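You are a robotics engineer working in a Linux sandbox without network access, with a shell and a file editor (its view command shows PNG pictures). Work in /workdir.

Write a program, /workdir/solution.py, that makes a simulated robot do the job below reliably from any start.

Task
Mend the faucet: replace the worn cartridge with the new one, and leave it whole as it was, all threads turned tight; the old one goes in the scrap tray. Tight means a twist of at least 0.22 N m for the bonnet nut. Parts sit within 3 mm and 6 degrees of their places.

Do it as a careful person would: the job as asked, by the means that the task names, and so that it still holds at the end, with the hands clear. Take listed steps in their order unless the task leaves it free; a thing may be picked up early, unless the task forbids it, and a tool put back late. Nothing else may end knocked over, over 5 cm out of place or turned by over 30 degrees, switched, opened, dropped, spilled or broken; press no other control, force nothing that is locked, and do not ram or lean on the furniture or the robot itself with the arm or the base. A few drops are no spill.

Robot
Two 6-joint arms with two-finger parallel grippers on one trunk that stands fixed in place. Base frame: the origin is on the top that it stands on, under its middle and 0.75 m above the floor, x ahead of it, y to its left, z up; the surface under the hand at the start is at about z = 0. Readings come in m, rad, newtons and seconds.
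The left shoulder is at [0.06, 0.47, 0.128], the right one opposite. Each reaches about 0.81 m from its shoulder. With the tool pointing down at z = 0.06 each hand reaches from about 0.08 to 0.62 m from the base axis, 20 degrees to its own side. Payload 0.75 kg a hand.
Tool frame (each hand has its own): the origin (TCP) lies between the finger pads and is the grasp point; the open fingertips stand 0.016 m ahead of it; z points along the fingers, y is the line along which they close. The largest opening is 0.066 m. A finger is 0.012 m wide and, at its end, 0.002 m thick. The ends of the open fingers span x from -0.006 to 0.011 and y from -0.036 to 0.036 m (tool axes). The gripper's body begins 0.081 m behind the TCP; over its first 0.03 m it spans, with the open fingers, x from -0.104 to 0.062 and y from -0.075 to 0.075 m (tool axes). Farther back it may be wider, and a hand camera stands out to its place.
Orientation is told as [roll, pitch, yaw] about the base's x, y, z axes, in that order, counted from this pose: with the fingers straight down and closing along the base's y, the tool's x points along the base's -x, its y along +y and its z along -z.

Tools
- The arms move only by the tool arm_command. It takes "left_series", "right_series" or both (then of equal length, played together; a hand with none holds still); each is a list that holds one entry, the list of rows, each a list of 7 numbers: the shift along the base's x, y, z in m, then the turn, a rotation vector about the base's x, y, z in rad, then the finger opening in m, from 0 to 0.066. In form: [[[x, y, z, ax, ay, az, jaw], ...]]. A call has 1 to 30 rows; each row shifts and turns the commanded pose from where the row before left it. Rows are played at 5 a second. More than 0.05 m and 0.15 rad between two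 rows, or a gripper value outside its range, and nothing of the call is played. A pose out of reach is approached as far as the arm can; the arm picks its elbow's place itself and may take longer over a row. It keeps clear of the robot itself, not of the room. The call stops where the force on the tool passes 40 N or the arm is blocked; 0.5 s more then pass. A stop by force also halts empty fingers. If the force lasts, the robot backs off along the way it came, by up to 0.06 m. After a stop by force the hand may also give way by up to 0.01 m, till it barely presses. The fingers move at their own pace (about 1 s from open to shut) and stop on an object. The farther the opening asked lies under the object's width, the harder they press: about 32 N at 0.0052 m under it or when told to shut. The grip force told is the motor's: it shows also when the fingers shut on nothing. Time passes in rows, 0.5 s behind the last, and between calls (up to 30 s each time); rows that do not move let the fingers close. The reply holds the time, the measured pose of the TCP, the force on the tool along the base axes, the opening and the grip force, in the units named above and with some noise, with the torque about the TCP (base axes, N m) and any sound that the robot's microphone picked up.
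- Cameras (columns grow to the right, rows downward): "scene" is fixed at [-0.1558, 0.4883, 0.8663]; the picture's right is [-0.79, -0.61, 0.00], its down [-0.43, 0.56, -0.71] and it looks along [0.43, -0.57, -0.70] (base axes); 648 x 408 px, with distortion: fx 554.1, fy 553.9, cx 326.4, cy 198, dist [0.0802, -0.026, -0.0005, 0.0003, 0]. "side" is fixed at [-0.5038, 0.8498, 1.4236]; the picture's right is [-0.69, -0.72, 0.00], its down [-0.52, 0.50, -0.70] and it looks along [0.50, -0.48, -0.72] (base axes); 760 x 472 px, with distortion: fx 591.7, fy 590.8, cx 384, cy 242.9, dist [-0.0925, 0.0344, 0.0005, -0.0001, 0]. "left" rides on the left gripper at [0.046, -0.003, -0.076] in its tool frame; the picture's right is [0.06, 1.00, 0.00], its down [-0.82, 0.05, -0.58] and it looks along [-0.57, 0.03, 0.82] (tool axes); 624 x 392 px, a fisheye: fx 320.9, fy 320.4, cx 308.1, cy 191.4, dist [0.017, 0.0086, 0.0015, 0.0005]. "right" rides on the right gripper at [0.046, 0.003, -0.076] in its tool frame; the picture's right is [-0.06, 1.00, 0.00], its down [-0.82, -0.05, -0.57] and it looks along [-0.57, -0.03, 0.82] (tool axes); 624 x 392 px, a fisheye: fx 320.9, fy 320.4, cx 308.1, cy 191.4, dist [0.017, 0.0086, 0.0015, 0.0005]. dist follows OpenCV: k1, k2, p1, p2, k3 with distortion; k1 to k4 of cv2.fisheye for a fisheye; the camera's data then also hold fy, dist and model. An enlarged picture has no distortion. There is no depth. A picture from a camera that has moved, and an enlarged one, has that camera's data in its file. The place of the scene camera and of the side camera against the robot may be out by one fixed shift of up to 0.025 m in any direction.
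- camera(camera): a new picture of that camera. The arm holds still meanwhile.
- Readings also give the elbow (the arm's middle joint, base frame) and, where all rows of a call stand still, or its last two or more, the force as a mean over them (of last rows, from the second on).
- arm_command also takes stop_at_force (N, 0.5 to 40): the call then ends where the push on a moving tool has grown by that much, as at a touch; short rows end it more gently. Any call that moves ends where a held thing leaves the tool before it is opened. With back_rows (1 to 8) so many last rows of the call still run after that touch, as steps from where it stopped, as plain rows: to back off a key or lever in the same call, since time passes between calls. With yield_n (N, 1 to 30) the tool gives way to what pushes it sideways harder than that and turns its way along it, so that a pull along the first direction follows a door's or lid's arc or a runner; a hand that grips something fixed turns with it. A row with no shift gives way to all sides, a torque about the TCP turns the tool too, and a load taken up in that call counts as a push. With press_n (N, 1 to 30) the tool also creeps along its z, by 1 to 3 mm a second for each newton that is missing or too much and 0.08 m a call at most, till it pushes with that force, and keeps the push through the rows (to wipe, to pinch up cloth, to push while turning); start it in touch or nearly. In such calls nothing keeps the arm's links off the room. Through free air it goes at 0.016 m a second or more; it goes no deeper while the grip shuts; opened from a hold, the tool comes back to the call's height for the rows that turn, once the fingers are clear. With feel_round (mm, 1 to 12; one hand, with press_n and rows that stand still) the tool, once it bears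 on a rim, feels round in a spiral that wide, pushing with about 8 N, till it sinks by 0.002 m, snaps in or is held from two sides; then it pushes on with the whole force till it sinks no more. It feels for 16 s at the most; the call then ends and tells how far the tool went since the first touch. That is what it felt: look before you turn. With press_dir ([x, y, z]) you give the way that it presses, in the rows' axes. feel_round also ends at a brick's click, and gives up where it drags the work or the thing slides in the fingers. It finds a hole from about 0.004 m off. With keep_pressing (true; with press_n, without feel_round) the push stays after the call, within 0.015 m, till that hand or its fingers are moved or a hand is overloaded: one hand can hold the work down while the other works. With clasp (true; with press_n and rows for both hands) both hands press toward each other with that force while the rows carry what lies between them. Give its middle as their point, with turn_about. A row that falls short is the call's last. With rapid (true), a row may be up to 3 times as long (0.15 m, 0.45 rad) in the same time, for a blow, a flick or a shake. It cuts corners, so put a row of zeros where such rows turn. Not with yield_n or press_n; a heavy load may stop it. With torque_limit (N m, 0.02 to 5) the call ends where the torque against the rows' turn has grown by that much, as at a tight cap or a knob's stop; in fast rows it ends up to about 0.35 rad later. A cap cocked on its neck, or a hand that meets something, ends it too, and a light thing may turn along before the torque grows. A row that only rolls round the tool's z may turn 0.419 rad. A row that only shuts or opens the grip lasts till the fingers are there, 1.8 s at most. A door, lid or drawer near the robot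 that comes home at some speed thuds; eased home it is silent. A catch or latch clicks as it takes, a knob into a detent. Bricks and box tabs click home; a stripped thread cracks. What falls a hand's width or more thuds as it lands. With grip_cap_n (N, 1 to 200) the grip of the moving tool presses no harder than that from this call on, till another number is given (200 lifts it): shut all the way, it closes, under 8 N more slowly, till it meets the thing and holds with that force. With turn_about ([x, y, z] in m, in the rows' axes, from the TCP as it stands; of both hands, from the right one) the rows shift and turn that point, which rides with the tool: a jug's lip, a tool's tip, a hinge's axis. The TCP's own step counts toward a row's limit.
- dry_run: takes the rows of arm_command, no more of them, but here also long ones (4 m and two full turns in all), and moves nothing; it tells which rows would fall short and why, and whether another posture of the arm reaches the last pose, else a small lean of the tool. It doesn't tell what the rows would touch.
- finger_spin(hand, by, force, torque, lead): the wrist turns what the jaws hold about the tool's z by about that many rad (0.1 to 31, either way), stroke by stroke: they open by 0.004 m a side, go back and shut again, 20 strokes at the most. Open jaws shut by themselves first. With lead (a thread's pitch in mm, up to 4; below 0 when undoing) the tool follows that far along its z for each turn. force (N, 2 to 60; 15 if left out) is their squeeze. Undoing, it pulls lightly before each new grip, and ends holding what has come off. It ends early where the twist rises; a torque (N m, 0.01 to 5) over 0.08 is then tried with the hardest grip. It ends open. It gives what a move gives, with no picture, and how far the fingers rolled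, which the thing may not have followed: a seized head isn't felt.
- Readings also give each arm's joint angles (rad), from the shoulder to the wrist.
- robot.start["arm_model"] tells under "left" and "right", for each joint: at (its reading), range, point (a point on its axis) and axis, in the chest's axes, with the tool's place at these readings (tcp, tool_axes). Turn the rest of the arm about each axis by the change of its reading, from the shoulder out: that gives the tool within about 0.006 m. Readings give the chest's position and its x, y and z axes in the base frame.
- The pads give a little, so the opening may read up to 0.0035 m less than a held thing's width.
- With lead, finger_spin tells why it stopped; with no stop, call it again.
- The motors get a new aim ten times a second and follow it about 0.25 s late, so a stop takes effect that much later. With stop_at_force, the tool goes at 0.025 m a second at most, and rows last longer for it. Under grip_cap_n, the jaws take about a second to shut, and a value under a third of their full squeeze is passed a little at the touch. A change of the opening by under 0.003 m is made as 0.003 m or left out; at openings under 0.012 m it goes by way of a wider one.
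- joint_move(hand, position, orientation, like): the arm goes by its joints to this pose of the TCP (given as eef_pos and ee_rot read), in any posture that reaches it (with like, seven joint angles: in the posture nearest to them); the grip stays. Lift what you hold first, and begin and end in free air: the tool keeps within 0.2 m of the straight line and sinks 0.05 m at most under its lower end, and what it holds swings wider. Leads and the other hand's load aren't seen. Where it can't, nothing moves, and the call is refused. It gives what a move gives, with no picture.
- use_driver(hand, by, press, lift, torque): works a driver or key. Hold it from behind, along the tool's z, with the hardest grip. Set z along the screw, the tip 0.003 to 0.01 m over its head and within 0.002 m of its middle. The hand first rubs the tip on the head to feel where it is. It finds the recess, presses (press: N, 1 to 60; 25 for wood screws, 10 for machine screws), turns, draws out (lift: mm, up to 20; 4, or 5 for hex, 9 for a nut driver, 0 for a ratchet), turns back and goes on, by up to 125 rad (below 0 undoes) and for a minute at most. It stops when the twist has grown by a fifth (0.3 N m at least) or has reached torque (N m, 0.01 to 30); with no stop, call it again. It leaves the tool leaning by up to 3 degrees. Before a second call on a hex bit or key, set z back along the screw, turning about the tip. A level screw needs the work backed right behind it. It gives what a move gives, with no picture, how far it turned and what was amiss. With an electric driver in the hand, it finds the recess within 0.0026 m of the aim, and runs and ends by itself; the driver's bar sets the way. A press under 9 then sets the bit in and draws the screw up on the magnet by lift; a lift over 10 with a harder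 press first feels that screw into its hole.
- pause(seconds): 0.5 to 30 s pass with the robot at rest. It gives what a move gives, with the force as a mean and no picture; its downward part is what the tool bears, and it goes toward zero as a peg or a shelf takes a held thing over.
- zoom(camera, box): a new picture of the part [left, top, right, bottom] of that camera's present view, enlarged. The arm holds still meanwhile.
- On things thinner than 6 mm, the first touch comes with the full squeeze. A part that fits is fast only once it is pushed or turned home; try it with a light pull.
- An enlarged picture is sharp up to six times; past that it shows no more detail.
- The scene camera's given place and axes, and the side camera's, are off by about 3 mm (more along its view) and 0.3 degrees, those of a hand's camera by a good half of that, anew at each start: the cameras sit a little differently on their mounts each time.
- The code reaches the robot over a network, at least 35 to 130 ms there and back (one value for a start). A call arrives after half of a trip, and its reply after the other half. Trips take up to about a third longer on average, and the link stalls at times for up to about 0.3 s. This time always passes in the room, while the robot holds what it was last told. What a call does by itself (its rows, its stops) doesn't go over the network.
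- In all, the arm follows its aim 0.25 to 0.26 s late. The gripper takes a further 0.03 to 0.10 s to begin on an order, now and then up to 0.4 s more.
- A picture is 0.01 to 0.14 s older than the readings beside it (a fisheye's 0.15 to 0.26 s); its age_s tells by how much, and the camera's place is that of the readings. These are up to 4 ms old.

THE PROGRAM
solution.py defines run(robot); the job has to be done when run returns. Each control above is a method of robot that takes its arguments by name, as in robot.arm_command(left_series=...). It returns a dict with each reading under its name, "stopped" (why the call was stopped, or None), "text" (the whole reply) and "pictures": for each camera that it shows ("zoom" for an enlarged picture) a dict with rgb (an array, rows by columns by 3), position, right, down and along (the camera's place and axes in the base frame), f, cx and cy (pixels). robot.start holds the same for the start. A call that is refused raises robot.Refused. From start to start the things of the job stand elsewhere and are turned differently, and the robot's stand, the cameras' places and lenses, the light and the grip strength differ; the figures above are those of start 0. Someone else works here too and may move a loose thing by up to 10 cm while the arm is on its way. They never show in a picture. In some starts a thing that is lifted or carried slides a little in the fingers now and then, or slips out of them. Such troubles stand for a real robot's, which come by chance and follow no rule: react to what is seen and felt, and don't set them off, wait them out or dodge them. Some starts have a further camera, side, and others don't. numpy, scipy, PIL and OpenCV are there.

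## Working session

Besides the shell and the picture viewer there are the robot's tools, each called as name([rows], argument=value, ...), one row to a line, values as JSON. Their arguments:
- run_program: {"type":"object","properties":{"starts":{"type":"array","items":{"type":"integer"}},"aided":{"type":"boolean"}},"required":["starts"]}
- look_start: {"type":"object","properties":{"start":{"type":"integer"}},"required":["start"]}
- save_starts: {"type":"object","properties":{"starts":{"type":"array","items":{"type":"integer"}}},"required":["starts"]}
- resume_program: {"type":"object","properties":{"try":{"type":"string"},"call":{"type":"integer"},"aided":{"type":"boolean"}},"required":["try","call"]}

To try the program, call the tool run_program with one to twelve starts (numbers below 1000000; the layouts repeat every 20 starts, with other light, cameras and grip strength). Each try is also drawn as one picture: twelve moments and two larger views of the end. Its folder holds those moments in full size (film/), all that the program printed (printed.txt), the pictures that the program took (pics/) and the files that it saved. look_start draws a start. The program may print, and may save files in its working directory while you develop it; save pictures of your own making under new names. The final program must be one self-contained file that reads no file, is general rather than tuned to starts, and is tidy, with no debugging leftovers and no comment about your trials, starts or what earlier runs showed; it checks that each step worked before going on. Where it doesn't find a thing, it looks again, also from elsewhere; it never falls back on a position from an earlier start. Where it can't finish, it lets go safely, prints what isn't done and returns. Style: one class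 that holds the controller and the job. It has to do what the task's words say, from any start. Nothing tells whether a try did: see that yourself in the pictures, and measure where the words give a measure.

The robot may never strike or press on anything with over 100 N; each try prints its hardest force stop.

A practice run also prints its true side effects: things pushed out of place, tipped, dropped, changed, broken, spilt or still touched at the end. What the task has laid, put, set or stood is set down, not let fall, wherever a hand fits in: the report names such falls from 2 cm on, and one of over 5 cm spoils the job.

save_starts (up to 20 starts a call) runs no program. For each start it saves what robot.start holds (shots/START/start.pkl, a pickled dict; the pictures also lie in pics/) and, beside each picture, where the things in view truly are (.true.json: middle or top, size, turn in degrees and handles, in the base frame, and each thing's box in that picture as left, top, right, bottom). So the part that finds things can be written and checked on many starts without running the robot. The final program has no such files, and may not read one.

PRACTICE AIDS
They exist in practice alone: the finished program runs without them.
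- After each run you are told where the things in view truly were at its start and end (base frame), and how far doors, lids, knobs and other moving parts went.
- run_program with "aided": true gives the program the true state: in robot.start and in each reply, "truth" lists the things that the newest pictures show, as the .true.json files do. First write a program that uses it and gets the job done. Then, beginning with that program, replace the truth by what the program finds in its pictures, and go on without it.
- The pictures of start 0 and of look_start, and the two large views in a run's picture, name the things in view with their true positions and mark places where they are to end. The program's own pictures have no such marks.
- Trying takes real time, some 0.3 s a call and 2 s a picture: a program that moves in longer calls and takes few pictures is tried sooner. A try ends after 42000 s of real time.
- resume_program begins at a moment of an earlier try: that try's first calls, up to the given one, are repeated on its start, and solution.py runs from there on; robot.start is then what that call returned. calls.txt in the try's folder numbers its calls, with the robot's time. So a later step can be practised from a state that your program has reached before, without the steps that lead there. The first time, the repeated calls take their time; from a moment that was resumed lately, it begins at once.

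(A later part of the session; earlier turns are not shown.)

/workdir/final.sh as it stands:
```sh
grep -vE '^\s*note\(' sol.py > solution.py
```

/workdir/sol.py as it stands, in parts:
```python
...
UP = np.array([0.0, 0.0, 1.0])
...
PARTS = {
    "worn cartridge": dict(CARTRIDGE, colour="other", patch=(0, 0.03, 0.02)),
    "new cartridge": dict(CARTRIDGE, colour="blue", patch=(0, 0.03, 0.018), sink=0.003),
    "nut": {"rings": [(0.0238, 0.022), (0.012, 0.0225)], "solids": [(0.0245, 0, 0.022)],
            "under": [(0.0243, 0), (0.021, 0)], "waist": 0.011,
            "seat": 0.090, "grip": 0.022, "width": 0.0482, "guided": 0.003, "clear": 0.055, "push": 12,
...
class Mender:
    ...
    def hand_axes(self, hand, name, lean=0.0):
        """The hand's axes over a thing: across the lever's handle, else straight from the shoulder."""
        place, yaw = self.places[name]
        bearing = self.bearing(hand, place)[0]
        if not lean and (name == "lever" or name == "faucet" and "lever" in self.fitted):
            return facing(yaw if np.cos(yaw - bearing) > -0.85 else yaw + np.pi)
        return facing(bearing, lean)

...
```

```bash
cd /workdir && sed -n 420,860p solution.py
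```

```text
        prior = np.tile(np.r_[0.03, 0.01, 0.01, 0.06, 0.03, 0.06, [0.002] * 3, [0.003] * 3], 2) ** -2
        error = np.zeros(24)
        for width in np.repeat([12, 5, 2, 1, 0.5, 0.3], 3):
            miss = misses(error)
            weight = 1 / (1 + (miss / width) ** 2) ** 2 / (3 * width) ** 2
            slope = np.array([(misses(error + step) - miss) / 1e-6 for step in np.eye(24) * 1e-6])
            error = error - np.linalg.solve(slope * weight @ slope.T + np.diag(prior), slope @ (weight * miss) + prior * error)
        agreeing = np.abs(misses(error)) < 0.7
        hands = np.array([view["hand"] for view in views])
        return min(agreeing[(hands[first] == hand) & (hands[second] == hand)].sum() for hand in SIDE)

    # ---- shape matching ----

    @staticmethod
    def edge_map(view, blur):
        """Thin edges as vectors at twice their angle, spread by blur pixels."""
        if "edges" not in view:
            smooth = cv2.GaussianBlur(np.log(view["rgb"].astype(np.float32) + 25), (0, 0), 0.9)
            gx, gy = (cv2.Sobel(smooth, -1, *way, scale=0.125) for way in ((1, 0), (0, 1)))
            size = np.sqrt((gx * gx + gy * gy).sum(2)) + 1e-6
            gain = (size / cv2.dilate(size, np.ones((3, 3)))) ** 2 / (size * (size + 0.04))
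            view["edges"] = {0: np.dstack([(gx * gx - gy * gy).sum(2) * gain, 2 * (gx * gy).sum(2) * gain])}
        if blur not in view["edges"]:
            view["edges"][blur] = cv2.GaussianBlur(view["edges"][0], (0, 0), blur) * np.hypot(1, blur)
        return view["edges"][blur]

    @staticmethod
    def sample(image, pixels):
        if not pixels.size:
            return np.zeros(pixels.shape[:2] + image.shape[2:])
        pixels = pixels.astype(np.float32)
        return cv2.remap(image, pixels[..., 0], pixels[..., 1], cv2.INTER_LINEAR)

    @staticmethod
    def outline(shape, eye):
        """Points and directions of the edges that an eye, given in the shape's own axes, can see."""
        points, ways = [np.zeros((0, 3))], [np.zeros((0, 3))]

        def line(start, end):
            start, end = np.array(start, float), np.array(end, float)
            count = int(np.linalg.norm(end - start) / 0.004) + 2
            points.append(start + np.outer((np.arange(count) + 0.5) / count, end - start))
            ways.append(np.tile(unit(end - start), (count, 1)))

        for radius, z, *middle in shape.get("rings", []) + shape.get("under", []) * bool(eye[2] < 0.4 * np.hypot(*eye[:2])):
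            angle = np.linspace(0, 2 * np.pi, int(16 + radius * 1600), endpoint=False)
            points.append(np.c_[np.c_[np.cos(angle), np.sin(angle)] * radius + (middle or 0), angle * 0 + z])
            ways.append(np.c_[-np.sin(angle), np.cos(angle), angle * 0])
        bearing, distance = np.arctan2(eye[1], eye[0]), np.hypot(*eye[:2])
        for radius, low, high in shape.get("solids", []):
            for sign in (1, -1) if distance > 1.15 * radius else ():
                angle = bearing + sign * np.arccos(radius / distance)
                line(*([radius * np.cos(angle), radius * np.sin(angle), z] for z in (low, high)))
        for start, end, *outward in shape.get("lines", []):
            if not outward or (eye - start) @ outward[0] > 0.01:
                line(start, end)
        points, ways = np.concatenate(points), np.concatenate(ways)
        seen, ray = np.ones(len(points), bool), eye - points
        for radius, low, high in shape.get("solids", []) + shape.get("screens", []):
            enter, leave = np.sort(([[low + 3e-4], [high - 3e-4]] - points[:, 2]) / ray[:, 2], 0).clip(0)
            nearest = -(points[:, :2] * ray[:, :2]).sum(1) / ((ray[:, :2] ** 2).sum(1) + 1e-12)
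            closest = points[:, :2] + ray[:, :2] * np.clip(nearest, enter, leave)[:, None]
            seen &= (leave <= enter) | (np.linalg.norm(closest, axis=1) > radius - 3e-4)
        return points[seen], ways[seen]

    def sight(self, shape, view, place, axes, eye=None):
        """Edge points of a shape at this pose, as offsets from its place, with their normals in the picture."""
        eye, eye_axes = eye or self.camera_pose(view)
        points, ways = self.outline(shape, axes.T @ (eye - place))
        points, ways = points @ axes.T, ways @ axes.T
        pixels = self.pixels(view, (place + points - eye) @ eye_axes)
        along = unit(self.pixels(view, (place + points + 1e-4 * ways - eye) @ eye_axes) - pixels)
        inside = self.sample(view["clear"], pixels[None])[0] > 0.99
        return points[inside], pixels[inside], along[inside, ::-1] * [1, -1]

    def strength(self, view, pixels, normals, blur):
        edges = self.sample(self.edge_map(view, blur), pixels)
        return edges[..., 0] * (normals[:, 0] ** 2 - normals[:, 1] ** 2) + edges[..., 1] * 2 * normals.prod(1)

    def scan(self, shape, views, place, axes, shifts, blur):
        """Mean edge strength of the shape at each of these shifts from a pose."""
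        total, count = np.zeros(len(shifts)), 30
        for view in views:
            eye, eye_axes = self.camera_pose(view)
            points, _, normals = self.sight(shape, view, place, axes, (eye, eye_axes))
            if len(points):
                pixels = self.pixels(view, ((place + points - eye) @ eye_axes) + (shifts @ eye_axes)[:, None])
                total += self.strength(view, pixels, normals, blur).sum(1)
                count += len(points)
        return total / count

    def refine(self, shape, views, place, axes, free, frame=np.eye(3)):
        """Pulls the shape's edges onto those in the pictures; free gives the play of the three shifts and turns."""
        offsets, gone = np.arange(-5, 5.1, 0.5), np.zeros(6)
        prior = np.diag((np.array(free) + 1e-7) ** -2)
        eyes = [self.camera_pose(view) for view in views]
        for width in (3, 2, 1.5, 1.2, 1, 1):
            matrix, vector = prior.copy(), -prior @ gone
            for view, eye in zip(views, eyes):
                points, pixels, normals = self.sight(shape, view, place, axes, eye)
                if not len(points):
                    continue
                profile = self.strength(view, pixels + offsets[:, None, None] * normals, normals, 0).clip(0) ** 3
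                profile *= np.exp(-0.5 * (offsets / width) ** 2)[:, None]
                weight = profile.sum(0) / (profile.sum(0) + 0.4) / width ** 2
                miss = offsets @ profile / (profile.sum(0) + 1e-9)
                steps = np.concatenate([frame.T[:, None] + 0 * points, np.cross(frame.T[:, None], points)])
                moved = self.pixels(view, (place + points + 1e-5 * steps - eye[0]) @ eye[1])
                slope = ((moved - pixels) * normals).sum(2) / 1e-5
                matrix += 0.2 * slope * weight @ slope.T
                vector += 0.3 * slope @ (weight * miss)
            step = np.linalg.solve(matrix, vector)
            place, axes, gone = place + frame @ step[:3], rot(frame @ step[3:]) @ axes, gone + step
        return place, axes, self.scan(shape, views, place, axes, np.zeros((1, 3)), 0.7)[0]

    def colour(self, view, name):
        """Where the picture has this colour, judged against the colour of the table."""
        tone = np.log(cv2.blur(view["rgb"], (3, 3)) + 8.0) - np.log(self.table_tone[view["hand"]] + 8.0)
        red, yellow, light = tone[..., 0] - tone[..., 1], tone[..., 1] - tone[..., 2], tone[..., 1]
        table = (abs(red) < 0.06) & (abs(yellow) < 0.09) & (light > -0.55) & (light < 0.3)
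        grey = (red + yellow < -0.04) & (red + yellow > -0.5) & (light < -0.4) & (light > -1.3)
        return {"table": table, "grey": grey, "other": ~table & ~grey,
                "wood": (red > 0.08) & (red < 0.55) & (yellow > 0.08) & (yellow < 0.7),
                "red": (red > 0.5) & (yellow < 0.3), "blue": red + yellow < -0.55,
                "brass": (yellow > 0.45) & (red < 0.55)}[name].astype(np.float32)

    def news(self, old, new):
        """A view that keeps only the edges where it differs from an earlier one from the same station."""
        eye, axes = self.camera_pose(new)
        rays = self.rays(new, np.dstack(np.indices(new["clear"].shape)[::-1])) @ axes.T
        pixels = self.project(old, eye + rays * ((eye[2] - 0.02) / np.maximum(-rays[..., 2:], 0.2)))
        before, after = (np.log(cv2.blur(rgb, (3, 3)).astype(np.float32) + 25) for rgb in (self.sample(old["rgb"], pixels), new["rgb"]))
        after, near = after - np.median(after - before), np.ones((5, 5))
        changed = np.maximum(after - cv2.dilate(before, near), cv2.erode(before, near) - after).max(2) > 0.2
        changed = changed * (self.sample(old["clear"], pixels) > 0.99).astype(np.float32)
        return dict(new, changed=changed, edges={0: self.edge_map(new, 0) * cv2.dilate(changed, np.ones((9, 9)))[..., None]})

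    def plan_view(self, views, marks, height):
        """Per table cell, the share of pictures that have a mark there at this height."""
        votes, shown = np.zeros((2, *TABLE.shape[:2]), np.float32)
        for view, mark in zip(views, marks):
            pixels = self.project(view, TABLE + height * UP)
            steep = unit(self.camera_pose(view)[0] - TABLE)[..., 2]
            weight = (self.sample(view["clear"], pixels) > 0.99) * (steep > 0.45) * steep ** 2
            votes += weight * self.sample(mark, pixels)
            shown += weight
        return votes / (shown + 0.1)

    def share(self, views, colour, height):
        return self.plan_view(views, [self.colour(view, colour) for view in views], height)

    @staticmethod
    def patches(share, radius):
        """The places of the patches of about this radius, the clearest first."""
        rank = cv2.GaussianBlur(share, (0, 0), 0.6 * radius / CELL) - 0.8 * cv2.GaussianBlur(share, (0, 0), 1.2 * radius / CELL)
        peaks = (rank == cv2.dilate(rank, np.ones((11, 11)))) & (rank > 0.04)
        return TABLE[peaks][np.argsort(-rank[peaks])]

    def match(self, shape, views, place, yaws, reach):
        """The best fit of an upright shape within reach of a place: place, yaw and edge strength."""
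        near = np.median([np.linalg.norm(self.camera_pose(view)[0] - place) for view in views])
        shifts = lattice(reach, max(near / 110, reach / 9))
        scores = np.array([self.scan(shape, views, place, rot(yaw * UP), shifts, 2) for yaw in yaws])
        fits = []
        for best in np.argsort(-scores.ravel())[:3]:
            turn, shift = np.unravel_index(best, scores.shape)
            free = [0.004, 0.004, shape.get("sink", 0.001), 0, 0, 0.1 * ("turns" in shape)]
            fits.append(self.refine(shape, views, place + shifts[shift], rot(yaws[turn] * UP), free))
        place, axes, score = max(fits, key=lambda fit: fit[2])
        return place, heading(axes), score

    def best_views(self, shape, views, place):
        return sorted(views, key=lambda view: -len(self.sight(shape, view, place, np.eye(3))[0])
                      / np.linalg.norm(self.camera_pose(view)[0] - place))[:4]

    def search(self, shape, views, near=None):
        """The best fit of an upright shape among the patches of its colour on the table."""
        ahead, height, radius = shape["patch"]
        patches = self.patches(self.share(views, shape["colour"], height), radius)
        if near is not None:
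            patches = patches[np.linalg.norm(patches - near, axis=1) < 0.17]
        fits = [(None, 0.0, 0.0)]
        for patch in patches[:12]:
            best = self.best_views(shape, views, patch)
            shifts, tries = lattice(0.024, 0.004), []
            for yaw in np.arange(shape.get("turns", 1)) * np.radians(5):
                origin = patch - ahead * rot(yaw * UP)[:, 0]
                scores = self.scan(shape, best, origin, rot(yaw * UP), shifts, 3)
                tries.append((scores.max(), yaw, origin + shifts[scores.argmax()]))
            for _, yaw, origin in sorted(tries, key=lambda entry: -entry[0])[:4]:
                fits.append(self.match(shape, best, origin, [yaw], 0.006))
        return max(fits, key=lambda fit: fit[2])

    def on_seat(self, name, place, turn):
        offset = place - self.places["faucet"][0] - PARTS[name]["seat"] * UP
        return np.hypot(*offset[:2]) < 0.005 and offset[2] > -0.006 and turn[2, 2] > 0.985

    def possible(self, name, place, turn):
        """Whether a part can have this pose: on its seat, or outside both the faucet and the table."""
        points, (faucet, yaw) = place + hull(PARTS[name]) @ turn.T, self.places["faucet"]
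        outside = points[:, 2].min() > -0.012 and gap(self.shape("faucet"), (points - faucet) @ rot(yaw * UP)) > -0.007
        return outside or self.on_seat(name, place, turn)

    def settle(self, name, views, poses, shifts, keep, play=0.15):
        """Shifts each pose to where the part fits best, and refines the best few: place, axes and edge strength."""
        def ranked(fits):
            return sorted(((*pose, score * self.possible(name, *pose)) for *pose, score in fits), key=lambda fit: -fit[2])

        scans = [self.scan(PARTS[name], views, *pose, shifts, 2) for pose in poses]
        tries = ranked((place + shifts[scan.argmax()], axes, scan.max()) for (place, axes), scan in zip(poses, scans))
        return ranked(self.refine(PARTS[name], views, *fit[:2], [0.004] * 3 + [play] * 3) for fit in tries[:keep])

    def locate(self, name, views, spot):
        """The best fit of a part that rests at a spot in any attitude, or leans on something there."""
        part, waist = PARTS[name], PARTS[name]["waist"] * UP
        rolls, pitches, step = (range(0, 360, 45), (0, -28, 28), 9) if "turns" in part else (range(0, 181, 45), [0], 20)
        turns = Rotation.from_euler("xyz", list(itertools.product(rolls, pitches, range(0, 360, step))), degrees=True).as_matrix()
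        poses = [(spot - turn @ waist * [1, 1, 0] - (hull(part) @ turn[2]).min() * UP, turn) for turn in turns]
        fits = self.settle(name, views, poses, lattice(0.036, 0.004), 24)
        leans = [rot(0.25 * turn) for turn in lattice(1, 1, 3)]
        for count in (3, 2, 1):
            poses = [(place + (axes - lean @ axes) @ waist, lean @ axes) for place, axes, _ in fits[:count] for lean in leans]
            fits = self.settle(name, views, poses, lattice(0.006, 0.003, 3), 8)
        return fits[0]

    def study(self, views):
        """Learns the arms' errors, the fingers' place in the pictures and the table's colour."""
        agreeing = self.calibrate(views)
        for hand in SIDE:
            own = [view for view in views if view["hand"] == hand]
            light = np.array([cv2.blur(view["rgb"].max(2), (3, 3)) for view in own])
            clear = np.sort(light, 0)[-2] > 0.6 * np.median(light[:, :100])
            self.clear[hand] = cv2.erode(clear.astype(np.float32), np.ones((7, 7)))
            self.table_tone[hand] = np.median([view["rgb"][:110] for view in own], (0, 1, 2))
            for view in own:
                view["clear"] = self.clear[hand]
        return agreeing

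    def survey(self):
        views = []
        for hand in SIDE:
            self.stand_aside(hand)
        for hand, side in SIDE.items():
            for x, y, z, turn, lean in STATIONS:
                place = [x + 0.04 * self.elsewhere, side * y, z + 0.015 * self.elsewhere]
                self.move(hand, place, facing(-side * np.radians(turn), np.radians(lean)), rest=2)
                views.append(self.look(hand))
            self.stand_aside(hand)
        return views

    def overlook(self, name):
        """Has the next survey taken from other stations."""
        self.stale, self.elsewhere = True, not self.elsewhere
        raise RuntimeError(f"the {name} is not to be seen")

    def seat(self, name):
        return PARTS[name]["seat"] + self.slack[name]

    def shape(self, name):
        if name == "faucet":
            return stacked((BODY, 0), *[(PARTS[part], self.seat(part)) for part in self.fitted])
        return TRAY if name == "scrap tray" else PARTS[name]

    def gauge(self, views):
        """Takes the heights of both hands from the faucet, which stands on the table."""
        faucet = self.shape("faucet")
        place, yaw, score = self.search(dict(faucet, sink=0.01), views)
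        if score < FAINT_FIT:
            self.overlook("faucet")
        for hand in SIDE:
            own = [view for view in views if view["hand"] == hand]
            self.height_error[hand] += self.refine(faucet, own, place, rot(yaw * UP), [0.002] * 3 + [0, 0, 0.01])[0][2]
        self.places["faucet"] = place * [1, 1, 0], yaw

    def take_stock(self, views):
        """Finds the things that stand on the table and the free room between them."""
        self.views = views
        for name in [name for name, known in self.places.items() if known]:
            shape, (place, yaw), score = self.shape(name), self.places[name], 0.0
            if place is not None:
                found, yaw, score = self.match(shape, self.best_views(shape, views, place), place, [yaw], 0.008)
            if score < GOOD_FIT:
                found, yaw, score = self.search(shape, views, place)
            if score > (GOOD_FIT if name in PARTS else FAINT_FIT):
                self.places[name] = found * [1, 1, 0], yaw
            elif name in PARTS:
                self.places[name] = None
            else:
                self.overlook(name)

        def clearance(cells):
            return cv2.distanceTransform(np.pad(cells, 1).astype(np.uint8), cv2.DIST_L2, 5)[1:-1, 1:-1] * CELL

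        table, grey = (self.share(views, name, 0.002) > share for name, share in (("table", 0.62), ("grey", 0.4)))
        low = table | grey
        for name, (place, _) in filter(lambda item: item[1], self.places.items()):
            low |= self.distance(place) < {"faucet": 0.145, "scrap tray": 0.09, "lever": 0.08}.get(name, 0.035)
            if name in PARTS and grey[self.distance(place) < 0.045].mean() > 0.4:
                grey |= self.distance(place) < 0.03
                place[2] = TRAY_FLOOR
        low = cv2.morphologyEx(low.astype(np.uint8), cv2.MORPH_CLOSE, np.ones((5, 5)))
        self.room = {"table": clearance(table), "tray": clearance(grey) - 0.005, "tall": self.room.get("tall", clearance(low))}

    @staticmethod
    def distance(place):
        return np.linalg.norm((TABLE - place)[..., :2], axis=2)

    def parking_spot(self, hand, name):
        """A free place to stand a part, and the yaw of the hand there."""
        flat = np.maximum(self.room["table"], self.room["tray"])
        for other, (place, yaw) in filter(lambda item: item[1], self.places.items()):
            if other in PARTS and other != name:
                flat = np.minimum(flat, self.distance(place) - 0.032)
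            if other == "lever" != name:
                flat = np.minimum(flat, self.distance(place - 0.055 * rot(yaw * UP)[:, 0]) - 0.02)
        place, yaw = self.places["faucet"]
        faucet, spout, mast, arm = map(self.distance, (place, place - 0.1 * rot(yaw * UP)[:, 0], 0, self.shoulder(hand)))
        margin = np.min([flat - 0.05, self.room["tall"] - 0.09, faucet - 0.145, spout - 0.085, mast - 0.15,
                         arm - 0.21, self.reach(hand, TRANSIT) - arm], 0)
        if name == "lever":
            margin = np.minimum(margin, np.roll(flat, round(0.06 / CELL), 0) - 0.02)
        cell = np.unravel_index((np.minimum(margin, 0.012) - 0.05 * faucet).argmax(), margin.shape)
        return TABLE[cell] + TRAY_FLOOR * UP * (self.room["tray"][cell] > 0)

    def check_hold(self, view):
        """Measures how the part lies in the fingers, and hides both from what else is sought in the picture."""
        hand = view["hand"]
        name, offset, inner = self.held[hand]
        part, (here, axes) = PARTS[name], self.pose(hand)
        bare = dict(view, clear=np.ones_like(view["clear"]))
        shifts = np.concatenate([lattice(0.01, 0.002)[:, [0, 2, 1]] + [0, y, 0] for y in (-0.001, 0, 0.001)]) @ axes.T
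        tries = []
        for tilt in np.radians([0, -9, 9, -18, 18]):
            turn = axes @ rot([0, tilt, 0])
            scores = self.scan(part, [bare], here + turn @ offset, turn @ inner, shifts, 3) - 4 * np.linalg.norm(shifts, axis=1)
            tries.append((scores.max(), here + turn @ offset + shifts[scores.argmax()], turn @ inner))
        free = [0.003, 0.001, 0.003, 0.02, 0.08, 0.05 * ("turns" in part)]
        fits = [self.refine(part, [bare], *start, free, axes) for _, *start in sorted(tries, key=lambda entry: -entry[0])[:3]]
        place, turn, score = max(fits, key=lambda fit: fit[2] - 6 * np.linalg.norm(fit[0] - here - axes @ offset))
        if score > GOOD_FIT:
            self.held[hand] = name, offset, inner = name, axes.T @ (place - here), axes.T @ turn
        pixels = self.project(view, here + (offset + hull(part, 0.003) @ inner.T) @ axes.T)
        view["clear"] = cv2.fillConvexPoly(view["clear"].copy(), cv2.convexHull(pixels.astype(np.int32)), 0)
        view["clear"][int(self.project(view, here + 0.014 * axes[:, 2])[1]):] = 0

    def hand_axes(self, hand, name, lean=0.0):
        """The hand's axes over a thing: across the lever's handle, else straight from the shoulder."""
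        place, yaw = self.places[name]
        bearing = self.bearing(hand, place)[0]
        if not lean and (name == "lever" or name == "faucet" and "lever" in self.fitted):
            return facing(yaw if np.cos(yaw - bearing) > -0.85 else yaw + np.pi)
        return facing(bearing, lean)

    def measure(self, name, view, reach):
        """Updates the place of a thing from one picture; False if it is not there."""
        shape, (place, yaw) = self.shape(name), self.places[name]
        found, turn, score = self.match(shape, [view], place, yaw + np.radians([-4, 0, 4] if "turns" in shape else [0]), reach)
        if view["hand"] in self.held and abs(wrap(turn - yaw)) < 0.06:
            turn = yaw + wrap(turn - yaw) / 2
        if score > GOOD_FIT:
            self.places[name] = np.r_[found[:2], place[2]], turn
        return score > GOOD_FIT

    def find(self, hand, name, axes):
        """Looks at a thing from close by, past what the hand holds, and measures where it stands."""
        place = self.places[name][0]
        target = place + {"faucet": 0.1, "scrap tray": 0.02}.get(name, PARTS.get(name, {}).get("grip")) * UP
        height = target[2] + 0.065 if name in PARTS else TRANSIT
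        over = target + axes[:, 2] * (height - target[2]) / axes[2, 2]
        if hand in self.held:
            over = min((over + way * axes[:, 1] for way in (-0.06, 0.06)), key=lambda spot: self.bearing(hand, spot)[1])
        self.travel(hand, over, axes)
        view = self.look(hand)
        if not self.measure(name, view, 0.012):
            self.stale = True
            raise RuntimeError(f"the {name} is not where it stood")
        return view

    # ---- handling ----

    def close_on(self, hand, name, place, yaw, axes):
        """Lowers the open fingers round an upright part and grips it."""
        part = PARTS[name]
        goal = place + part["grip"] * UP - 0.012 * np.hypot(*axes[:2, 2]) * axes[:, 2]
        width = self.grip(hand, 0.0) if self.approach(hand, goal, axes) else 0.0
        if abs(width - part["width"]) > 0.002:
            raise RuntimeError(f"the fingers did not close on the {name}")
        here, turn = self.pose(hand)
        return name, turn.T @ (place - here) * [1, 0, 1] + [0, 1, 0] * (turn.T @ (place - goal)), turn.T @ rot(yaw * UP)

    def take(self, hand, name, lean=0.0):
        """Finds a part, on the faucet or standing loose, and grips it."""
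        thing = "faucet" if name in self.fitted else name
        self.find(hand, thing, self.hand_axes(hand, thing, lean))
        place, yaw = self.places[thing]
        place, axes = place + self.seat(name) * UP * (thing == "faucet"), self.hand_axes(hand, thing, lean)
        self.move(hand, place + (PARTS[name]["grip"] + 0.035) * UP - 0.012 * np.sin(lean) * axes[:, 2], axes)
        return self.close_on(hand, name, place, yaw, axes)

    def hand_for(self, hand, place, yaw):
        """The tool pose that stands the held part upright at a place; a round part takes the yaw that suits the arm."""
        name, offset, inner = self.held[hand]
        if "turns" not in PARTS[name]:
            yaw = self.bearing(hand, place)[0] - heading(inner.T)
        axes = rot(yaw * UP) @ inner.T
        return place - axes @ offset, axes

    def relieve(self, hand):
        """Takes the push off what the hand bears on."""
        for _ in range(10):
            if self.force(hand) < 5:
                break
            self.play(hand, np.clip(self.force(hand) / 5000, 0.0015, 0.004) * UP)

    def let_go(self, hand):
        self.relieve(hand)
        here, axes = self.pose(hand)
        self.held.pop(hand, None)
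        self.grip(hand, OPEN)
        for _ in range(4):
            self.steer(hand, here + 0.05 * UP, axes, 0.011)

    def set_down(self, hand, place):
        name = self.held[hand][0]
        yaw = next(yaw for yaw in (0.0, 0.6, -0.6, np.pi) if abs(self.wrist(hand, *self.hand_for(hand, place, yaw))) < 2.6)
        goal, axes = self.hand_for(hand, place, yaw)
        self.travel(hand, goal + 0.04 * UP, axes)
        self.look(hand)
        goal, axes = self.hand_for(hand, place, yaw)
        self.descend(hand, goal - 0.006 * UP, axes)
        here, axes = self.pose(hand)
        rest = here + axes @ self.held[hand][1]
        if rest[2] > place[2] + 0.009:
            self.stale = True
            raise RuntimeError(f"something is in the way of the {name}")
        self.places[name] = np.r_[rest[:2], place[2]], heading(axes @ self.held[hand][2])
        self.let_go(hand)
        self.find(hand, name, axes)

    def lay_down(self, hand):
        """Lowers the held part onto a free place, however it lies in the fingers, and lets go."""
```

```bash
cd /workdir && sed -n 860,1319p solution.py
```

```text
        """Lowers the held part onto a free place, however it lies in the fingers, and lets go."""
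        spot = self.parking_spot(hand, self.held[hand][0])
        axes = facing(self.bearing(hand, spot)[0])
        self.travel(hand, spot + 0.11 * UP, axes)
        self.descend(hand, spot + 0.01 * UP, axes)
        self.let_go(hand)

    def pull_off(self, hand, twist=0.0):
        """Draws the held part straight up, twisting it to and fro if it has seals; False if it stays fast."""
        name, start = self.held[hand][0], self.pose(hand)[0]
        for step in range(28):
            turn = twist * (-1) ** step * (0.5 if step == 0 else 1)
            self.play(hand, 0.004 * UP, turn * UP, int(abs(turn) / 0.14) + 1)
            rise = self.pose(hand)[0][2] - start[2]
            if rise > (0.012 if not twist else 0.033 if self.force(hand) > -9 else 0.045):
                break
        axes = self.pose(hand)[1]
        if self.force(hand) < -13:
            self.descend(hand, start, axes)
            del self.held[hand]
            return False
        self.fitted.remove(name)
        while rise < PARTS[name]["clear"]:
            rise += 0.012
            self.steer(hand, start + rise * UP, axes, 0.012)
        return True

    def put_on(self, hand):
        """Lowers the held part onto the faucet, feels for its seat and pushes it home."""
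        name = self.held[hand][0]
        part = PARTS[name]
        self.slack[name], self.snapped = THREAD * (name == "nut"), False
        self.find(hand, "faucet", self.hand_for(hand, *self.places["faucet"])[1])
        place, yaw = self.places["faucet"]
        goal, axes = self.hand_for(hand, place + self.seat(name) * UP, yaw)
        self.move(hand, np.r_[goal[:2], TRANSIT - 0.005], axes)
        self.descend(hand, goal, axes)
        for _ in range(3):
            if self.pose(hand)[0][2] - goal[2] < part["guided"]:
                break
            self.play(hand, rest=2, press_n=8, feel_round=4, press_dir=[0.0, 0.0, -1.0])
            goal[:2] = self.pose(hand)[0][:2]
            self.descend(hand, goal, axes)
        else:
            raise RuntimeError(f"the {name} did not find its seat")
        bears = False
        for step in range(30):
            left, force = self.pose(hand)[0][2] - goal[2], self.force(hand)
            bears |= force > 9
            if force > part["push"] or left < (-0.004 if bears else -0.01):
                break
            self.play(hand, -0.002 * UP, 0.25 * (-1) ** step * UP * (force > 19 and left > 0.003), 2)
        if not bears:
            raise RuntimeError(f"there is no seat under the {name}")
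        self.fitted.append(name)
        del self.places[name], self.held[hand]

    def press_lever(self, hand):
        """Presses on the lever's cap with shut fingers until it snaps onto the stem."""
        place, yaw = self.places["faucet"]
        axes, cap = self.hand_axes(hand, "faucet"), place + (PARTS["lever"]["seat"] + 0.0275 + 0.016) * UP
        self.jaw[hand] = 0.0
        self.move(hand, cap + 0.025 * UP, axes, rest=4)
        self.descend(hand, cap - 0.008 * UP, axes)
        for _ in range(25):
            if self.snapped or self.force(hand) > 34:
                break
            self.steer(hand, cap - 0.02 * UP, axes, 0.002)
        self.relieve(hand)
        self.steer(hand, cap + 0.03 * UP, axes, 0.015)
        self.grip(hand, OPEN)

    def regrip_nut(self, hand, wrist):
        """Opens, winds the wrist to this angle and takes a new, centred hold on the nut."""
        self.relieve(hand)
        self.grip(hand, OPEN)
        self.roll(hand, wrist - self.wrist(hand), 0.006)
        self.measure("faucet", self.look(hand), 0.005)
        place, yaw = self.places["faucet"]
        return self.close_on(hand, "nut", place + self.seat("nut") * UP, yaw, facing(heading(self.pose(hand)[1])))

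    def turn_nut(self, hand, angle, **options):
        """Turns the gripped nut and follows its thread."""
        before = self.wrist(hand)
        stopped = self.roll(hand, angle, min(angle, 0) * PITCH / (2 * np.pi), **options)
        self.slack["nut"] = np.clip(self.slack["nut"] + (self.wrist(hand) - before) * PITCH / (2 * np.pi), 0, THREAD)
        return stopped

    def unscrew(self, hand):
        """Turns the nut off its thread, a stroke more than it should need, and lifts it."""
        needed = 5 * (self.slack["nut"] < THREAD - PITCH)
        for stroke in range(9):
            if stroke >= needed:
                self.held[hand] = self.regrip_nut(hand, 0.0)
                if self.pull_off(hand):
                    return
            self.regrip_nut(hand, -2.4)
            self.turn_nut(hand, 4.8)
        raise RuntimeError("the nut does not come off")

    def tighten(self, hand):
        """Runs the nut down its thread, slowly near the end, and draws it tight in small steps."""
        drag = 0.08
        for _ in range(9):
            self.regrip_nut(hand, 2.4)
            self.play(hand, -0.002 * UP)
            while self.wrist(hand) > -1.6:
                room, loose = self.wrist(hand) + 2.1, self.slack["nut"] * 2 * np.pi / PITCH - 0.6
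                angle, pace = (min(room, loose), 0.14) if loose > 0.5 else (min(room, 1.15), 0.04)
                if not self.turn_nut(hand, -angle, pace=pace, torque_limit=0.15):
                    drag = np.clip(self.now[hand + "_wrist_torque"][2], 0.05, 0.15)
                    continue
                for step in range(24):
                    self.roll(hand, -0.025, rest=2)
                    twist = self.now[hand + "_wrist_torque"][2] - drag
                    if twist > 0.35 or step == 23 and twist > 0.27:
                        print(f"The nut is tight at {twist:.2f} N m.")
                        self.slack["nut"] = 0.0
                        return
                    if step > 11 and twist < 0.1:
                        break
        raise RuntimeError("the nut does not get tight")

    # ---- parts that went astray ----

    def forget(self, name):
        self.places[name], self.stale = None, True
        self.fitted = [part for part in self.fitted if part != name]

    def lose(self, name, how):
        self.forget(name)
        raise RuntimeError(f"the {name} {how}")

    def seek(self, name):
        """The pose of a lost part: on the faucet, or where the table looks different than at the start."""
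        views = self.views if name == "new cartridge" else [self.news(*pair) for pair in zip(self.first_views, self.views)]
        marks = [self.colour(view, "blue") for view in views]
        if name != "new cartridge":
            marks = [view["changed"] * (1 - blue) for view, blue in zip(views, marks)]
        others = [known[0] for other, known in self.places.items() if known and other in PARTS]
        on_table = cv2.dilate(self.room["tall"], np.ones((25, 25))) > 0.02
        spots = [spot for spot in self.patches(self.plan_view(views, marks, 0.02) * on_table, 0.025)
                 if all(np.linalg.norm(spot - other) > 0.04 for other in others)][:3]
        faucet, yaw = self.places["faucet"]
        board = {"boxes": BODY["boxes"][:1]}
        spots += [spot + 0.0235 * UP for spot in spots if gap(board, (spot - faucet)[None] @ rot(yaw * UP)) < 0.02]
        seats = [faucet + (PARTS[name]["seat"] + rise) * UP for rise in (0.002, 0.012, 0.026)]
        fits = [self.locate(name, self.best_views(PARTS[name], pictures, spot), spot)
                for pictures, group in ((views, spots), (self.views, seats)) for spot in group]
        place, turn, score = max(fits, key=lambda fit: fit[2])
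        if score < GOOD_FIT:
            self.overlook(name)
        return place, turn

    def crowding(self, name, tcps, axes):
        """For each pose of the hand, a penalty for coming close to anything but this part."""
        points = tcps[:, None] + gripper(PARTS[name])[1] @ axes.transpose(0, 2, 1)
        clear = np.minimum(gap(MAST, points), points[..., 2].min(1) + 0.005)
        for other, (place, yaw) in filter(lambda item: item[1] and item[0] != name, self.places.items()):
            clear = np.minimum(clear, gap(self.shape(other), (points - place) @ rot(yaw * UP)))
        cells = ((points - TABLE[0, 0]) / CELL).astype(np.float32)
        return penalty(clear) + 10 * (self.sample(self.room["tall"], cells[..., 1::-1]) == 0).mean(1)

    @staticmethod
    def routes(name, owner):
        """Per hand and grip: the cost of getting the part upright into the owner's hand, and the next grip."""
        shape, points = gripper(PARTS[name])
        placed = (points - WAIST_AHEAD * UP) @ GRIPS.transpose(0, 2, 1)
        handle = penalty(gap({"boxes": PARTS[name].get("boxes", [])}, placed + PARTS[name]["waist"] * UP) + 0.002)
        rows = [penalty(gap(shape, placed @ grip + WAIST_AHEAD * UP)).reshape(12, 24) for grip in GRIPS[::24]]
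        passing = 3 + np.array([np.roll(row, yaw, 1).ravel() for row in rows for yaw in range(24)])
        done = np.select([GRIPS[:, 2, 2] < -0.99, GRIPS[:, 2, 2] < -0.8], [0, 2], np.inf)
        cost = {owner: done + handle, OTHER[owner]: np.full(len(GRIPS), np.inf)}
        for hand in (OTHER[owner], owner) * 2:
            cost[hand] = handle + np.minimum((passing + cost[OTHER[hand]]).min(1), done if hand == owner else np.inf)
        return cost, {hand: (passing + cost[OTHER[hand]]).argmin(1) for hand in SIDE}

    @staticmethod
    def grip_pose(name, place, turn, grip):
        axes = turn @ grip
        return place + PARTS[name]["waist"] * turn[:, 2] - WAIST_AHEAD * axes[..., 2], axes

    def first_grip(self, name, place, turn, cost):
        """The hand and grip that lift a lying part best, and the place above it to start from."""
        tcps, axes = self.grip_pose(name, place, turn, GRIPS)
        lean = np.arccos(-axes[:, 2, 2].clip(-1, 1))
        own = self.crowding(name, tcps, axes) + (lean / 0.5) ** 2
        usable = np.flatnonzero((lean < 0.9) & (own < 20))
        for _, hand, index in sorted((own[i] + cost[hand][i], hand, i) for hand in SIDE for i in usable):
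            above = tcps[index] - 0.06 * axes[index, :, 2]
            above[2] = max(above[2], TRANSIT)
            forearm = np.linspace(tcps[index] - 0.2 * axes[index, :, 2], self.shoulder(hand), 30)
            if gap(MAST, forearm) > 0.035 and all(self.posture(hand, at, axes[index]) is not None for at in (tcps[index], above)):
                return hand, GRIPS[index], above
        self.lose(name, "lies out of reach")

    def look_along(self, hand, name, place, turn, grip):
        """Looks at a part from the line on which the fingers will close in; fits it as it is and end over end."""
        goal, axes = self.grip_pose(name, place, turn, grip)
        self.move(hand, goal - 0.06 * axes[:, 2], axes, rest=2)
        view, fits = self.look(hand), []
        for way in (turn, turn @ DOWN):
            origin = place + (turn - way)[:, 2] * PARTS[name]["waist"]
            poses = [(origin + rise * axes[:, 2], way) for rise in (-0.005, 0, 0.005)]
            fits.append(self.settle(name, [view], poses, lattice(0.012, 0.002) @ axes.T, 3, 0.04)[0])
        return view, *fits

    def seize(self, hand, name, place, turn, grip):
        """Moves in along the fingers and grips a part at its waist."""
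        goal, axes = self.grip_pose(name, place, turn, grip)
        width = self.grip(hand, 0.0) if self.approach(hand, goal, axes, -axes[:, 2]) else 0.0
        if abs(width + 0.001 - 2 * PARTS[name]["solids"][0][0]) > 0.003:
            self.grip(hand, OPEN)
            self.move(hand, goal - 0.06 * axes[:, 2], axes, speed=0.01)
            return False
        here, axes = self.pose(hand)
        self.held[hand] = name, axes.T @ (place - here) * [1, 0, 1] + [0, 1, 0] * (axes.T @ (place - goal)), axes.T @ turn
        return True

    def pick_up(self, name, place, turn, cost):
        """Lifts a part however it lies, once a close look agrees with the pose that the grip was chosen for."""
        views = self.best_views(PARTS[name], self.views, place)[:2]
        for _ in range(3):
            hand, grip, above = self.first_grip(name, place, turn, cost)
            self.stand_aside(OTHER[hand])
            self.travel(hand, above, turn @ grip)
            view, (*near, score), flipped = self.look_along(hand, name, place, turn, grip)
            if score > max(GOOD_FIT, flipped[2] - 0.02) and self.seize(hand, name, *near, grip):
                here, axes = self.pose(hand)
                self.move(hand, here + 0.02 * UP, axes, speed=0.005)
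                self.move(hand, above, axes, speed=0.015)
                return self.look(hand)
            self.move(hand, above, turn @ grip)
            views += [view, view]
            rest = (place + hull(PARTS[name]) @ turn.T)[:, 2].min()
            place, turn, _ = self.locate(name, views, np.r_[(place + PARTS[name]["waist"] * turn[:, 2])[:2], rest])
        self.lose(name, "could not be gripped")

    def meeting(self, giver, grip):
        """The giver's pose at which both hands reach the held part most easily."""
        name, offset, inner = self.held[giver]
        waist, second = offset + PARTS[name]["waist"] * inner[:, 2], inner @ grip
        level = Rotation.align_vectors([[0, -SIDE[giver], 0]], [unit(UP - second[:, 2])])[0].as_matrix()
        options = []
        for spin in np.arange(0, 6.2, 0.26):
            axes = rot([0, spin, 0]) @ level
            postures = [self.posture(giver, MEETING - axes @ waist, axes)]
            postures += [self.posture(OTHER[giver], MEETING - back * axes @ second[:, 2], axes @ second) for back in (0.01, 0.12)]
            if all(angles is not None for angles in postures):
                strain = sum(angles[3] ** 2 + angles[5] ** 2 for angles in postures[:2])
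                options.append((axes[2, 2] + (axes @ second)[2, 2] + 0.05 * strain, MEETING - axes @ waist, axes))
        if not options:
            raise RuntimeError(f"the hands cannot meet on the {name}")
        return min(options, key=lambda option: option[0])[1:]

    def hand_over(self, giver, grip):
        """Passes the held part to the other hand, which takes it with this grip."""
        taker, (name, offset, inner) = OTHER[giver], self.held[giver]
        self.stand_aside(taker)
        self.swing(giver, np.array([0.26, 0.16 * SIDE[giver], 0.28]), facing(0))
        self.swing(giver, *self.meeting(giver, grip))
        here, axes = self.pose(giver)
        place, turn = here + axes @ offset, axes @ inner
        goal, second = self.grip_pose(name, place, turn, grip)
        self.swing(taker, goal - 0.1 * second[:, 2], second)
        *near, score = self.look_along(taker, name, place, turn, grip)[1]
        taken = self.seize(taker, name, *(near if score > GOOD_FIT else (place, turn)), grip)
        if taken:
            del self.held[giver]
            self.grip(giver, OPEN)
        free = giver if taken else taker
        here, axes = self.pose(free)
        self.move(free, here - 0.09 * axes[:, 2], axes, speed=0.01)
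        self.swing(free, np.array([0.26, 0.3 * SIDE[free], 0.28]), facing(0))
        self.swing(OTHER[free], np.array([0.26, -0.16 * SIDE[free], 0.28]), facing(0))
        self.look(OTHER[free])

    def recover(self, name):
        """Finds a lost part, rights it by passing it between the hands, and puts it away."""
        owner = self.owner(name)
        cost, following = self.routes(name, owner)
        if not self.held:
            place, turn = self.seek(name)
            waist = place + PARTS[name]["waist"] * turn[:, 2]
            if name == "worn cartridge" and self.in_tray(waist):
                self.places[name] = waist, 0.0
                return
            if self.on_seat(name, place, turn):
                self.fitted.append(name)
                self.slack[name] = max(place[2] - PARTS[name]["seat"], 0.0)
                del self.places[name]
                return self.remove(name)
            self.pick_up(name, place, turn, cost)
        for passes in range(5):
            (hand, (_, _, inner)), = self.held.items()
            if hand == owner and inner[2, 2] < -0.75:
                return self.put_away(hand)
            if passes < 4:
                self.hand_over(hand, GRIPS[following[hand][np.einsum("nij,ji->n", GRIPS, inner).argmax()]])
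        self.lay_down(hand)
        self.lose(name, "could not be righted")

    # ---- the job ----

    def owner(self, name):
        """The hand that works a part: each cartridge by the side of its tray, the rest by the side of the faucet."""
        return {"worn cartridge": "right", "new cartridge": "left"}.get(name, "left" if self.places["faucet"][0][1] > 0 else "right")

    def prepare(self, name):
        """The hand for a part and the lean that it needs; the other hand stands aside."""
        hand = self.owner(name)
        if self.pose(OTHER[hand])[0][1] * SIDE[hand] > -0.45:
            self.stand_aside(OTHER[hand])
        return hand, self.least_lean(hand, self.places["faucet"][0]) if "cartridge" in name else 0.0

    def in_tray(self, point):
        place, yaw = self.places["scrap tray"]
        return (abs((point - place) @ rot(yaw * UP)) < [0.042, 0.052, 0.04]).all()

    def put_away(self, hand):
        name = self.held[hand][0]
        if name == "worn cartridge":
            self.find(hand, "scrap tray", self.hand_for(hand, *self.places["scrap tray"])[1])
            self.set_down(hand, self.places["scrap tray"][0] + TRAY_FLOOR * UP)
        else:
            self.set_down(hand, self.parking_spot(hand, name))

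    def remove(self, name):
        """Takes a part off the faucet and puts it away."""
        hand, lean = self.prepare(name)
        if name in self.fitted:
            hold = self.take(hand, name, lean)
            if name == "nut":
                self.unscrew(hand)
            else:
                self.held[hand] = hold
                if not self.pull_off(hand, 0.5 * ("cartridge" in name)):
                    raise RuntimeError(f"the {name} does not come off")
        if not self.places.get(name, True):
            self.recover(name)
        elif hand in self.held:
            self.put_away(hand)
        if name == "worn cartridge":
            self.find(hand, "scrap tray", self.hand_axes(hand, "scrap tray"))
            if not self.in_tray(self.places[name][0]):
                self.lose(name, "is not in the scrap tray")

    def handy(self, hand, name, lean):
        """Whether the hand has the room and the reach for its usual grip on a standing part."""
        tcp, axes = self.places[name][0] + PARTS[name]["grip"] * UP, self.hand_axes(hand, name, lean)
        return (self.crowding(name, tcp[None], axes[None])[0] < penalty(0.0)
                and self.posture(hand, np.r_[tcp[:2], TRANSIT - 0.02], axes) is not None)

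    def sits(self, hand, name, lean=0.0):
        """Whether a fitted part is down on its seat and points the right way."""
        view = self.find(hand, "faucet", self.hand_axes(hand, "faucet", lean))
        place, yaw = self.places["faucet"]
        seat, free = place + PARTS[name]["seat"] * UP, [0.001, 0.001, 0.004, 0, 0, 0.1 * (name == "lever")]
        found, axes, score = max((self.refine(PARTS[name], [view], seat + rise * UP, rot(yaw * UP), free)
                                  for rise in (0, 0.007)), key=lambda fit: fit[2])
        high = found[2] - seat[2] > 0.003 + PARTS[name].get("sink", 0.001)
        self.slack[name] = (found[2] - seat[2]) * high
        return score > GOOD_FIT and not high and abs(wrap(heading(axes) - yaw)) < np.radians(4)

    def fit(self, name):
        """Puts a part on the faucet and checks that it sits."""
        hand, lean = self.prepare(name)
        if name not in self.fitted:
            if not self.places[name]:
                self.recover(name)
                hand, lean = self.prepare(name)
            elif hand not in self.held and not self.handy(hand, name, lean):
                self.lose(name, "stands where the hand cannot take it")
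            if hand not in self.held:
                self.held[hand] = self.take(hand, name, lean)
                here, axes = self.pose(hand)
                self.move(hand, here + 0.03 * UP, axes, speed=0.01)
            self.put_on(hand)
        elif name == "nut":
            self.take(hand, name)
        if name == "nut":
            self.tighten(hand)
        if self.jaw[hand] < OPEN:
            self.let_go(hand)
        sits = self.sits(hand, name, lean)
        if name == "lever" and not self.snapped:
            self.press_lever(hand)
            sits = self.sits(hand, name) and self.snapped
        if not sits and self.refitted.count(name) < 2:
            self.refitted.append(name)
            self.remove(name)
            raise RuntimeError(f"the {name} did not sit right")
        if not sits:
            print(f"Not done: the {name} does not seem to sit right.")

    def back_off(self):
        """Frees both hands from what they touch and raises them."""
        for hand in SIDE:
            if hand not in self.held and self.jaw[hand] < OPEN:
                self.let_go(hand)
            here, axes = self.pose(hand)
            for _ in range(12):
                if self.pose(hand)[0][2] > TRANSIT - 0.015:
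                    break
                self.steer(hand, np.r_[here[:2], TRANSIT], axes, 0.02)
        for hand in sorted(SIDE, key=lambda hand: hand in self.held):
            here, axes = self.pose(hand)
            if here[2] > MEETING[2] - 0.03 and axes[2, 2] > -0.85:
                self.move(hand, here - 0.08 * axes[:, 2], axes, speed=0.01)
                self.swing(hand, np.array([0.26, 0.3 * SIDE[hand], 0.28]), facing(0))

    def explore(self, _):
        """Takes the first survey, and learns the arms and the bench from it."""
        self.height_error = dict.fromkeys(SIDE, 0.0)
        views = self.survey()
        if self.study(views) < 60:
            self.overlook("table's pattern")
        self.gauge(views)
        self.take_stock(views)
        self.first_views, self.stale = views, False

    def retire(self, _):
        """Lays down what the hands still hold and takes them clear."""
        self.back_off()
        for hand in list(self.held):
            self.lay_down(hand)
        for hand in SIDE:
            self.stand_aside(hand)

    def attempt(self, step, name):
        """Works at a step; after a trouble, frees the hands, surveys anew if things have moved, and tries again."""
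        for count in range(7):
            try:
                if count:
                    self.back_off()
                if count in (2, 5) and name in PARTS and not self.held:
                    self.forget(name)
                if self.stale and step in (self.remove, self.fit):
                    self.take_stock(self.survey())
                    self.stale = False
                step(name)
                return True
            except Exception as trouble:
                print(f"Trouble: {trouble}.")
        return False

    def work(self):
        steps = [(self.explore, "bench")]
        steps += [(self.remove, name) for name in ("lever", "dome", "nut", "worn cartridge")]
        steps += [(self.fit, name) for name in ("new cartridge", "nut", "dome", "lever")]
        while steps and self.attempt(*steps[0]):
            del steps[0]
        if steps:
            print("Not done:", ", ".join(f"{step.__name__} the {name}" for step, name in steps))
        if not self.attempt(self.retire, "hands"):
            print("Not done: take the hands clear")


def run(robot):
    Mender(robot).work()
```

```bash
cd /workdir && python - <<'E'
s=open('sol.py').read()
old='''        place, yaw = self.places["faucet"]
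        axes, cap = self.hand_axes(hand, "faucet"), place + (PARTS["lever"]["seat"] + 0.0275 + 0.016) * UP
'''
new='''        axes = self.hand_axes(hand, "faucet")
        cap = self.places["faucet"][0] + (PARTS["lever"]["seat"] + 0.0275 + 0.016) * UP
'''
assert s.count(old)==1
s=s.replace(old,new)
open('sol.py','w').write(s)
E
bash final.sh; python -c "import solution"; python -m pyflakes solution.py 2>&1 | head; awk 'length>125{print FILENAME":"FNR": "length}' solution.py; cp sol.py dev/sol_v4.py
```

```text
python3.13: No module named pyflakes
solution.py:80: 126
solution.py:101: 127
solution.py:149: 128
solution.py:426: 127
solution.py:551: 136
solution.py:574: 128
solution.py:636: 130
solution.py:641: 126
solution.py:721: 127
solution.py:754: 128
solution.py:757: 126
solution.py:776: 127
solution.py:1052: 130
solution.py:1107: 130
solution.py:1166: 133
```

```bash
cd /workdir && awk 'length>120{print FNR": "$0}' sol.py
```

```text
80:     points = [(radius + margin) * circle + z * UP for radius, *ends in part["solids"] + part.get("screens", []) for z in ends]
101:         boxes += [((-half, low, 0.006 - back), (half, high, 0.016 - back)) for low, high in ((inner, outer), (-outer, -inner))]
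102:     points = [itertools.product(*(np.linspace(a, b, int((b - a) / (0.01 - 0.2 * high[2])) + 2) for a, b in zip(low, high)))
149: GRIPS = np.array([facing(yaw, tilt) for tilt in np.radians(np.arange(0, 360, 30)) for yaw in np.radians(np.arange(0, 360, 15))])
213:         seed = [-SIDE[hand] * self.bearing(hand, place)[0], 0.3, 1.4, 0.0, 1.4, SIDE[hand] * self.wrist(hand, place, axes)]
241:         series = [[*map(float, np.r_[shift, turn] / rows), self.jaw[hand]]] * rows + [[0.0] * 6 + [self.jaw[hand]]] * rest
251:             if "left the tool" in (self.now["stopped"] or "") or self.now[hand + "_opening"] < PARTS[name]["width"] - 0.008:
427:             error = error - np.linalg.solve(slope * weight @ slope.T + np.diag(prior), slope @ (weight * miss) + prior * error)
465:         for radius, z, *middle in shape.get("rings", []) + shape.get("under", []) * bool(eye[2] < 0.4 * np.hypot(*eye[:2])):
552:         before, after = (np.log(cv2.blur(rgb, (3, 3)).astype(np.float32) + 25) for rgb in (self.sample(old["rgb"], pixels), new["rgb"]))
556:         return dict(new, changed=changed, edges={0: self.edge_map(new, 0) * cv2.dilate(changed, np.ones((9, 9)))[..., None]})
575:         rank = cv2.GaussianBlur(share, (0, 0), 0.6 * radius / CELL) - 0.8 * cv2.GaussianBlur(share, (0, 0), 1.2 * radius / CELL)
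627:             return sorted(((*pose, score * self.possible(name, *pose)) for *pose, score in fits), key=lambda fit: -fit[2])
637:         turns = Rotation.from_euler("xyz", list(itertools.product(rolls, pitches, range(0, 360, step))), degrees=True).as_matrix()
642:             poses = [(place + (axes - lean @ axes) @ waist, lean @ axes) for place, axes, _ in fits[:count] for lean in leans]
724:         self.room = {"table": clearance(table), "tray": clearance(grey) - 0.005, "tall": self.room.get("tall", clearance(low))}
739:         faucet, spout, mast, arm = map(self.distance, (place, place - 0.1 * rot(yaw * UP)[:, 0], 0, self.shoulder(hand)))
758:             scores = self.scan(part, [bare], here + turn @ offset, turn @ inner, shifts, 3) - 4 * np.linalg.norm(shifts, axis=1)
761:         fits = [self.refine(part, [bare], *start, free, axes) for _, *start in sorted(tries, key=lambda entry: -entry[0])[:3]]
763:         note("hold", name, ((axes.T @ (place - here) - offset) * 1000).round(1), np.degrees(rotvec(axes.T @ turn @ inner.T)).round(1), round(score, 2))
781:         found, turn, score = self.match(shape, [view], place, yaw + np.radians([-4, 0, 4] if "turns" in shape else [0]), reach)
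850:         yaw = next(yaw for yaw in (0.0, 0.6, -0.6, np.pi) if abs(self.wrist(hand, *self.hand_for(hand, place, yaw))) < 2.6)
1005:         views = self.views if name == "new cartridge" else [self.news(*pair) for pair in zip(self.first_views, self.views)]
1062:             if gap(MAST, forearm) > 0.035 and all(self.posture(hand, at, axes[index]) is not None for at in (tcps[index], above)):
1063:                 note("grip", hand, divmod(int(index), 24), round(_, 1), round(own[index], 1), round(np.degrees(lean[index])))
1076:         note("along", (axes.T @ (fits[0][0] - place) * 1000).round(1), np.degrees(rotvec(axes.T @ fits[0][1] @ turn.T @ axes)).round(1), round(fits[0][2], 2), round(fits[1][2], 2), fits[0][0])
1089:         self.held[hand] = name, axes.T @ (place - here) * [1, 0, 1] + [0, 1, 0] * (axes.T @ (place - goal)), axes.T @ turn
1120:             postures += [self.posture(OTHER[giver], MEETING - back * axes @ second[:, 2], axes @ second) for back in (0.01, 0.12)]
1179:         return {"worn cartridge": "right", "new cartridge": "left"}.get(name, "left" if self.places["faucet"][0][1] > 0 else "right")
1233:         note("seated", name, ((found - seat) * 1000).round(1), round(np.degrees(wrap(heading(axes) - yaw)), 1), round(score, 2))
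```

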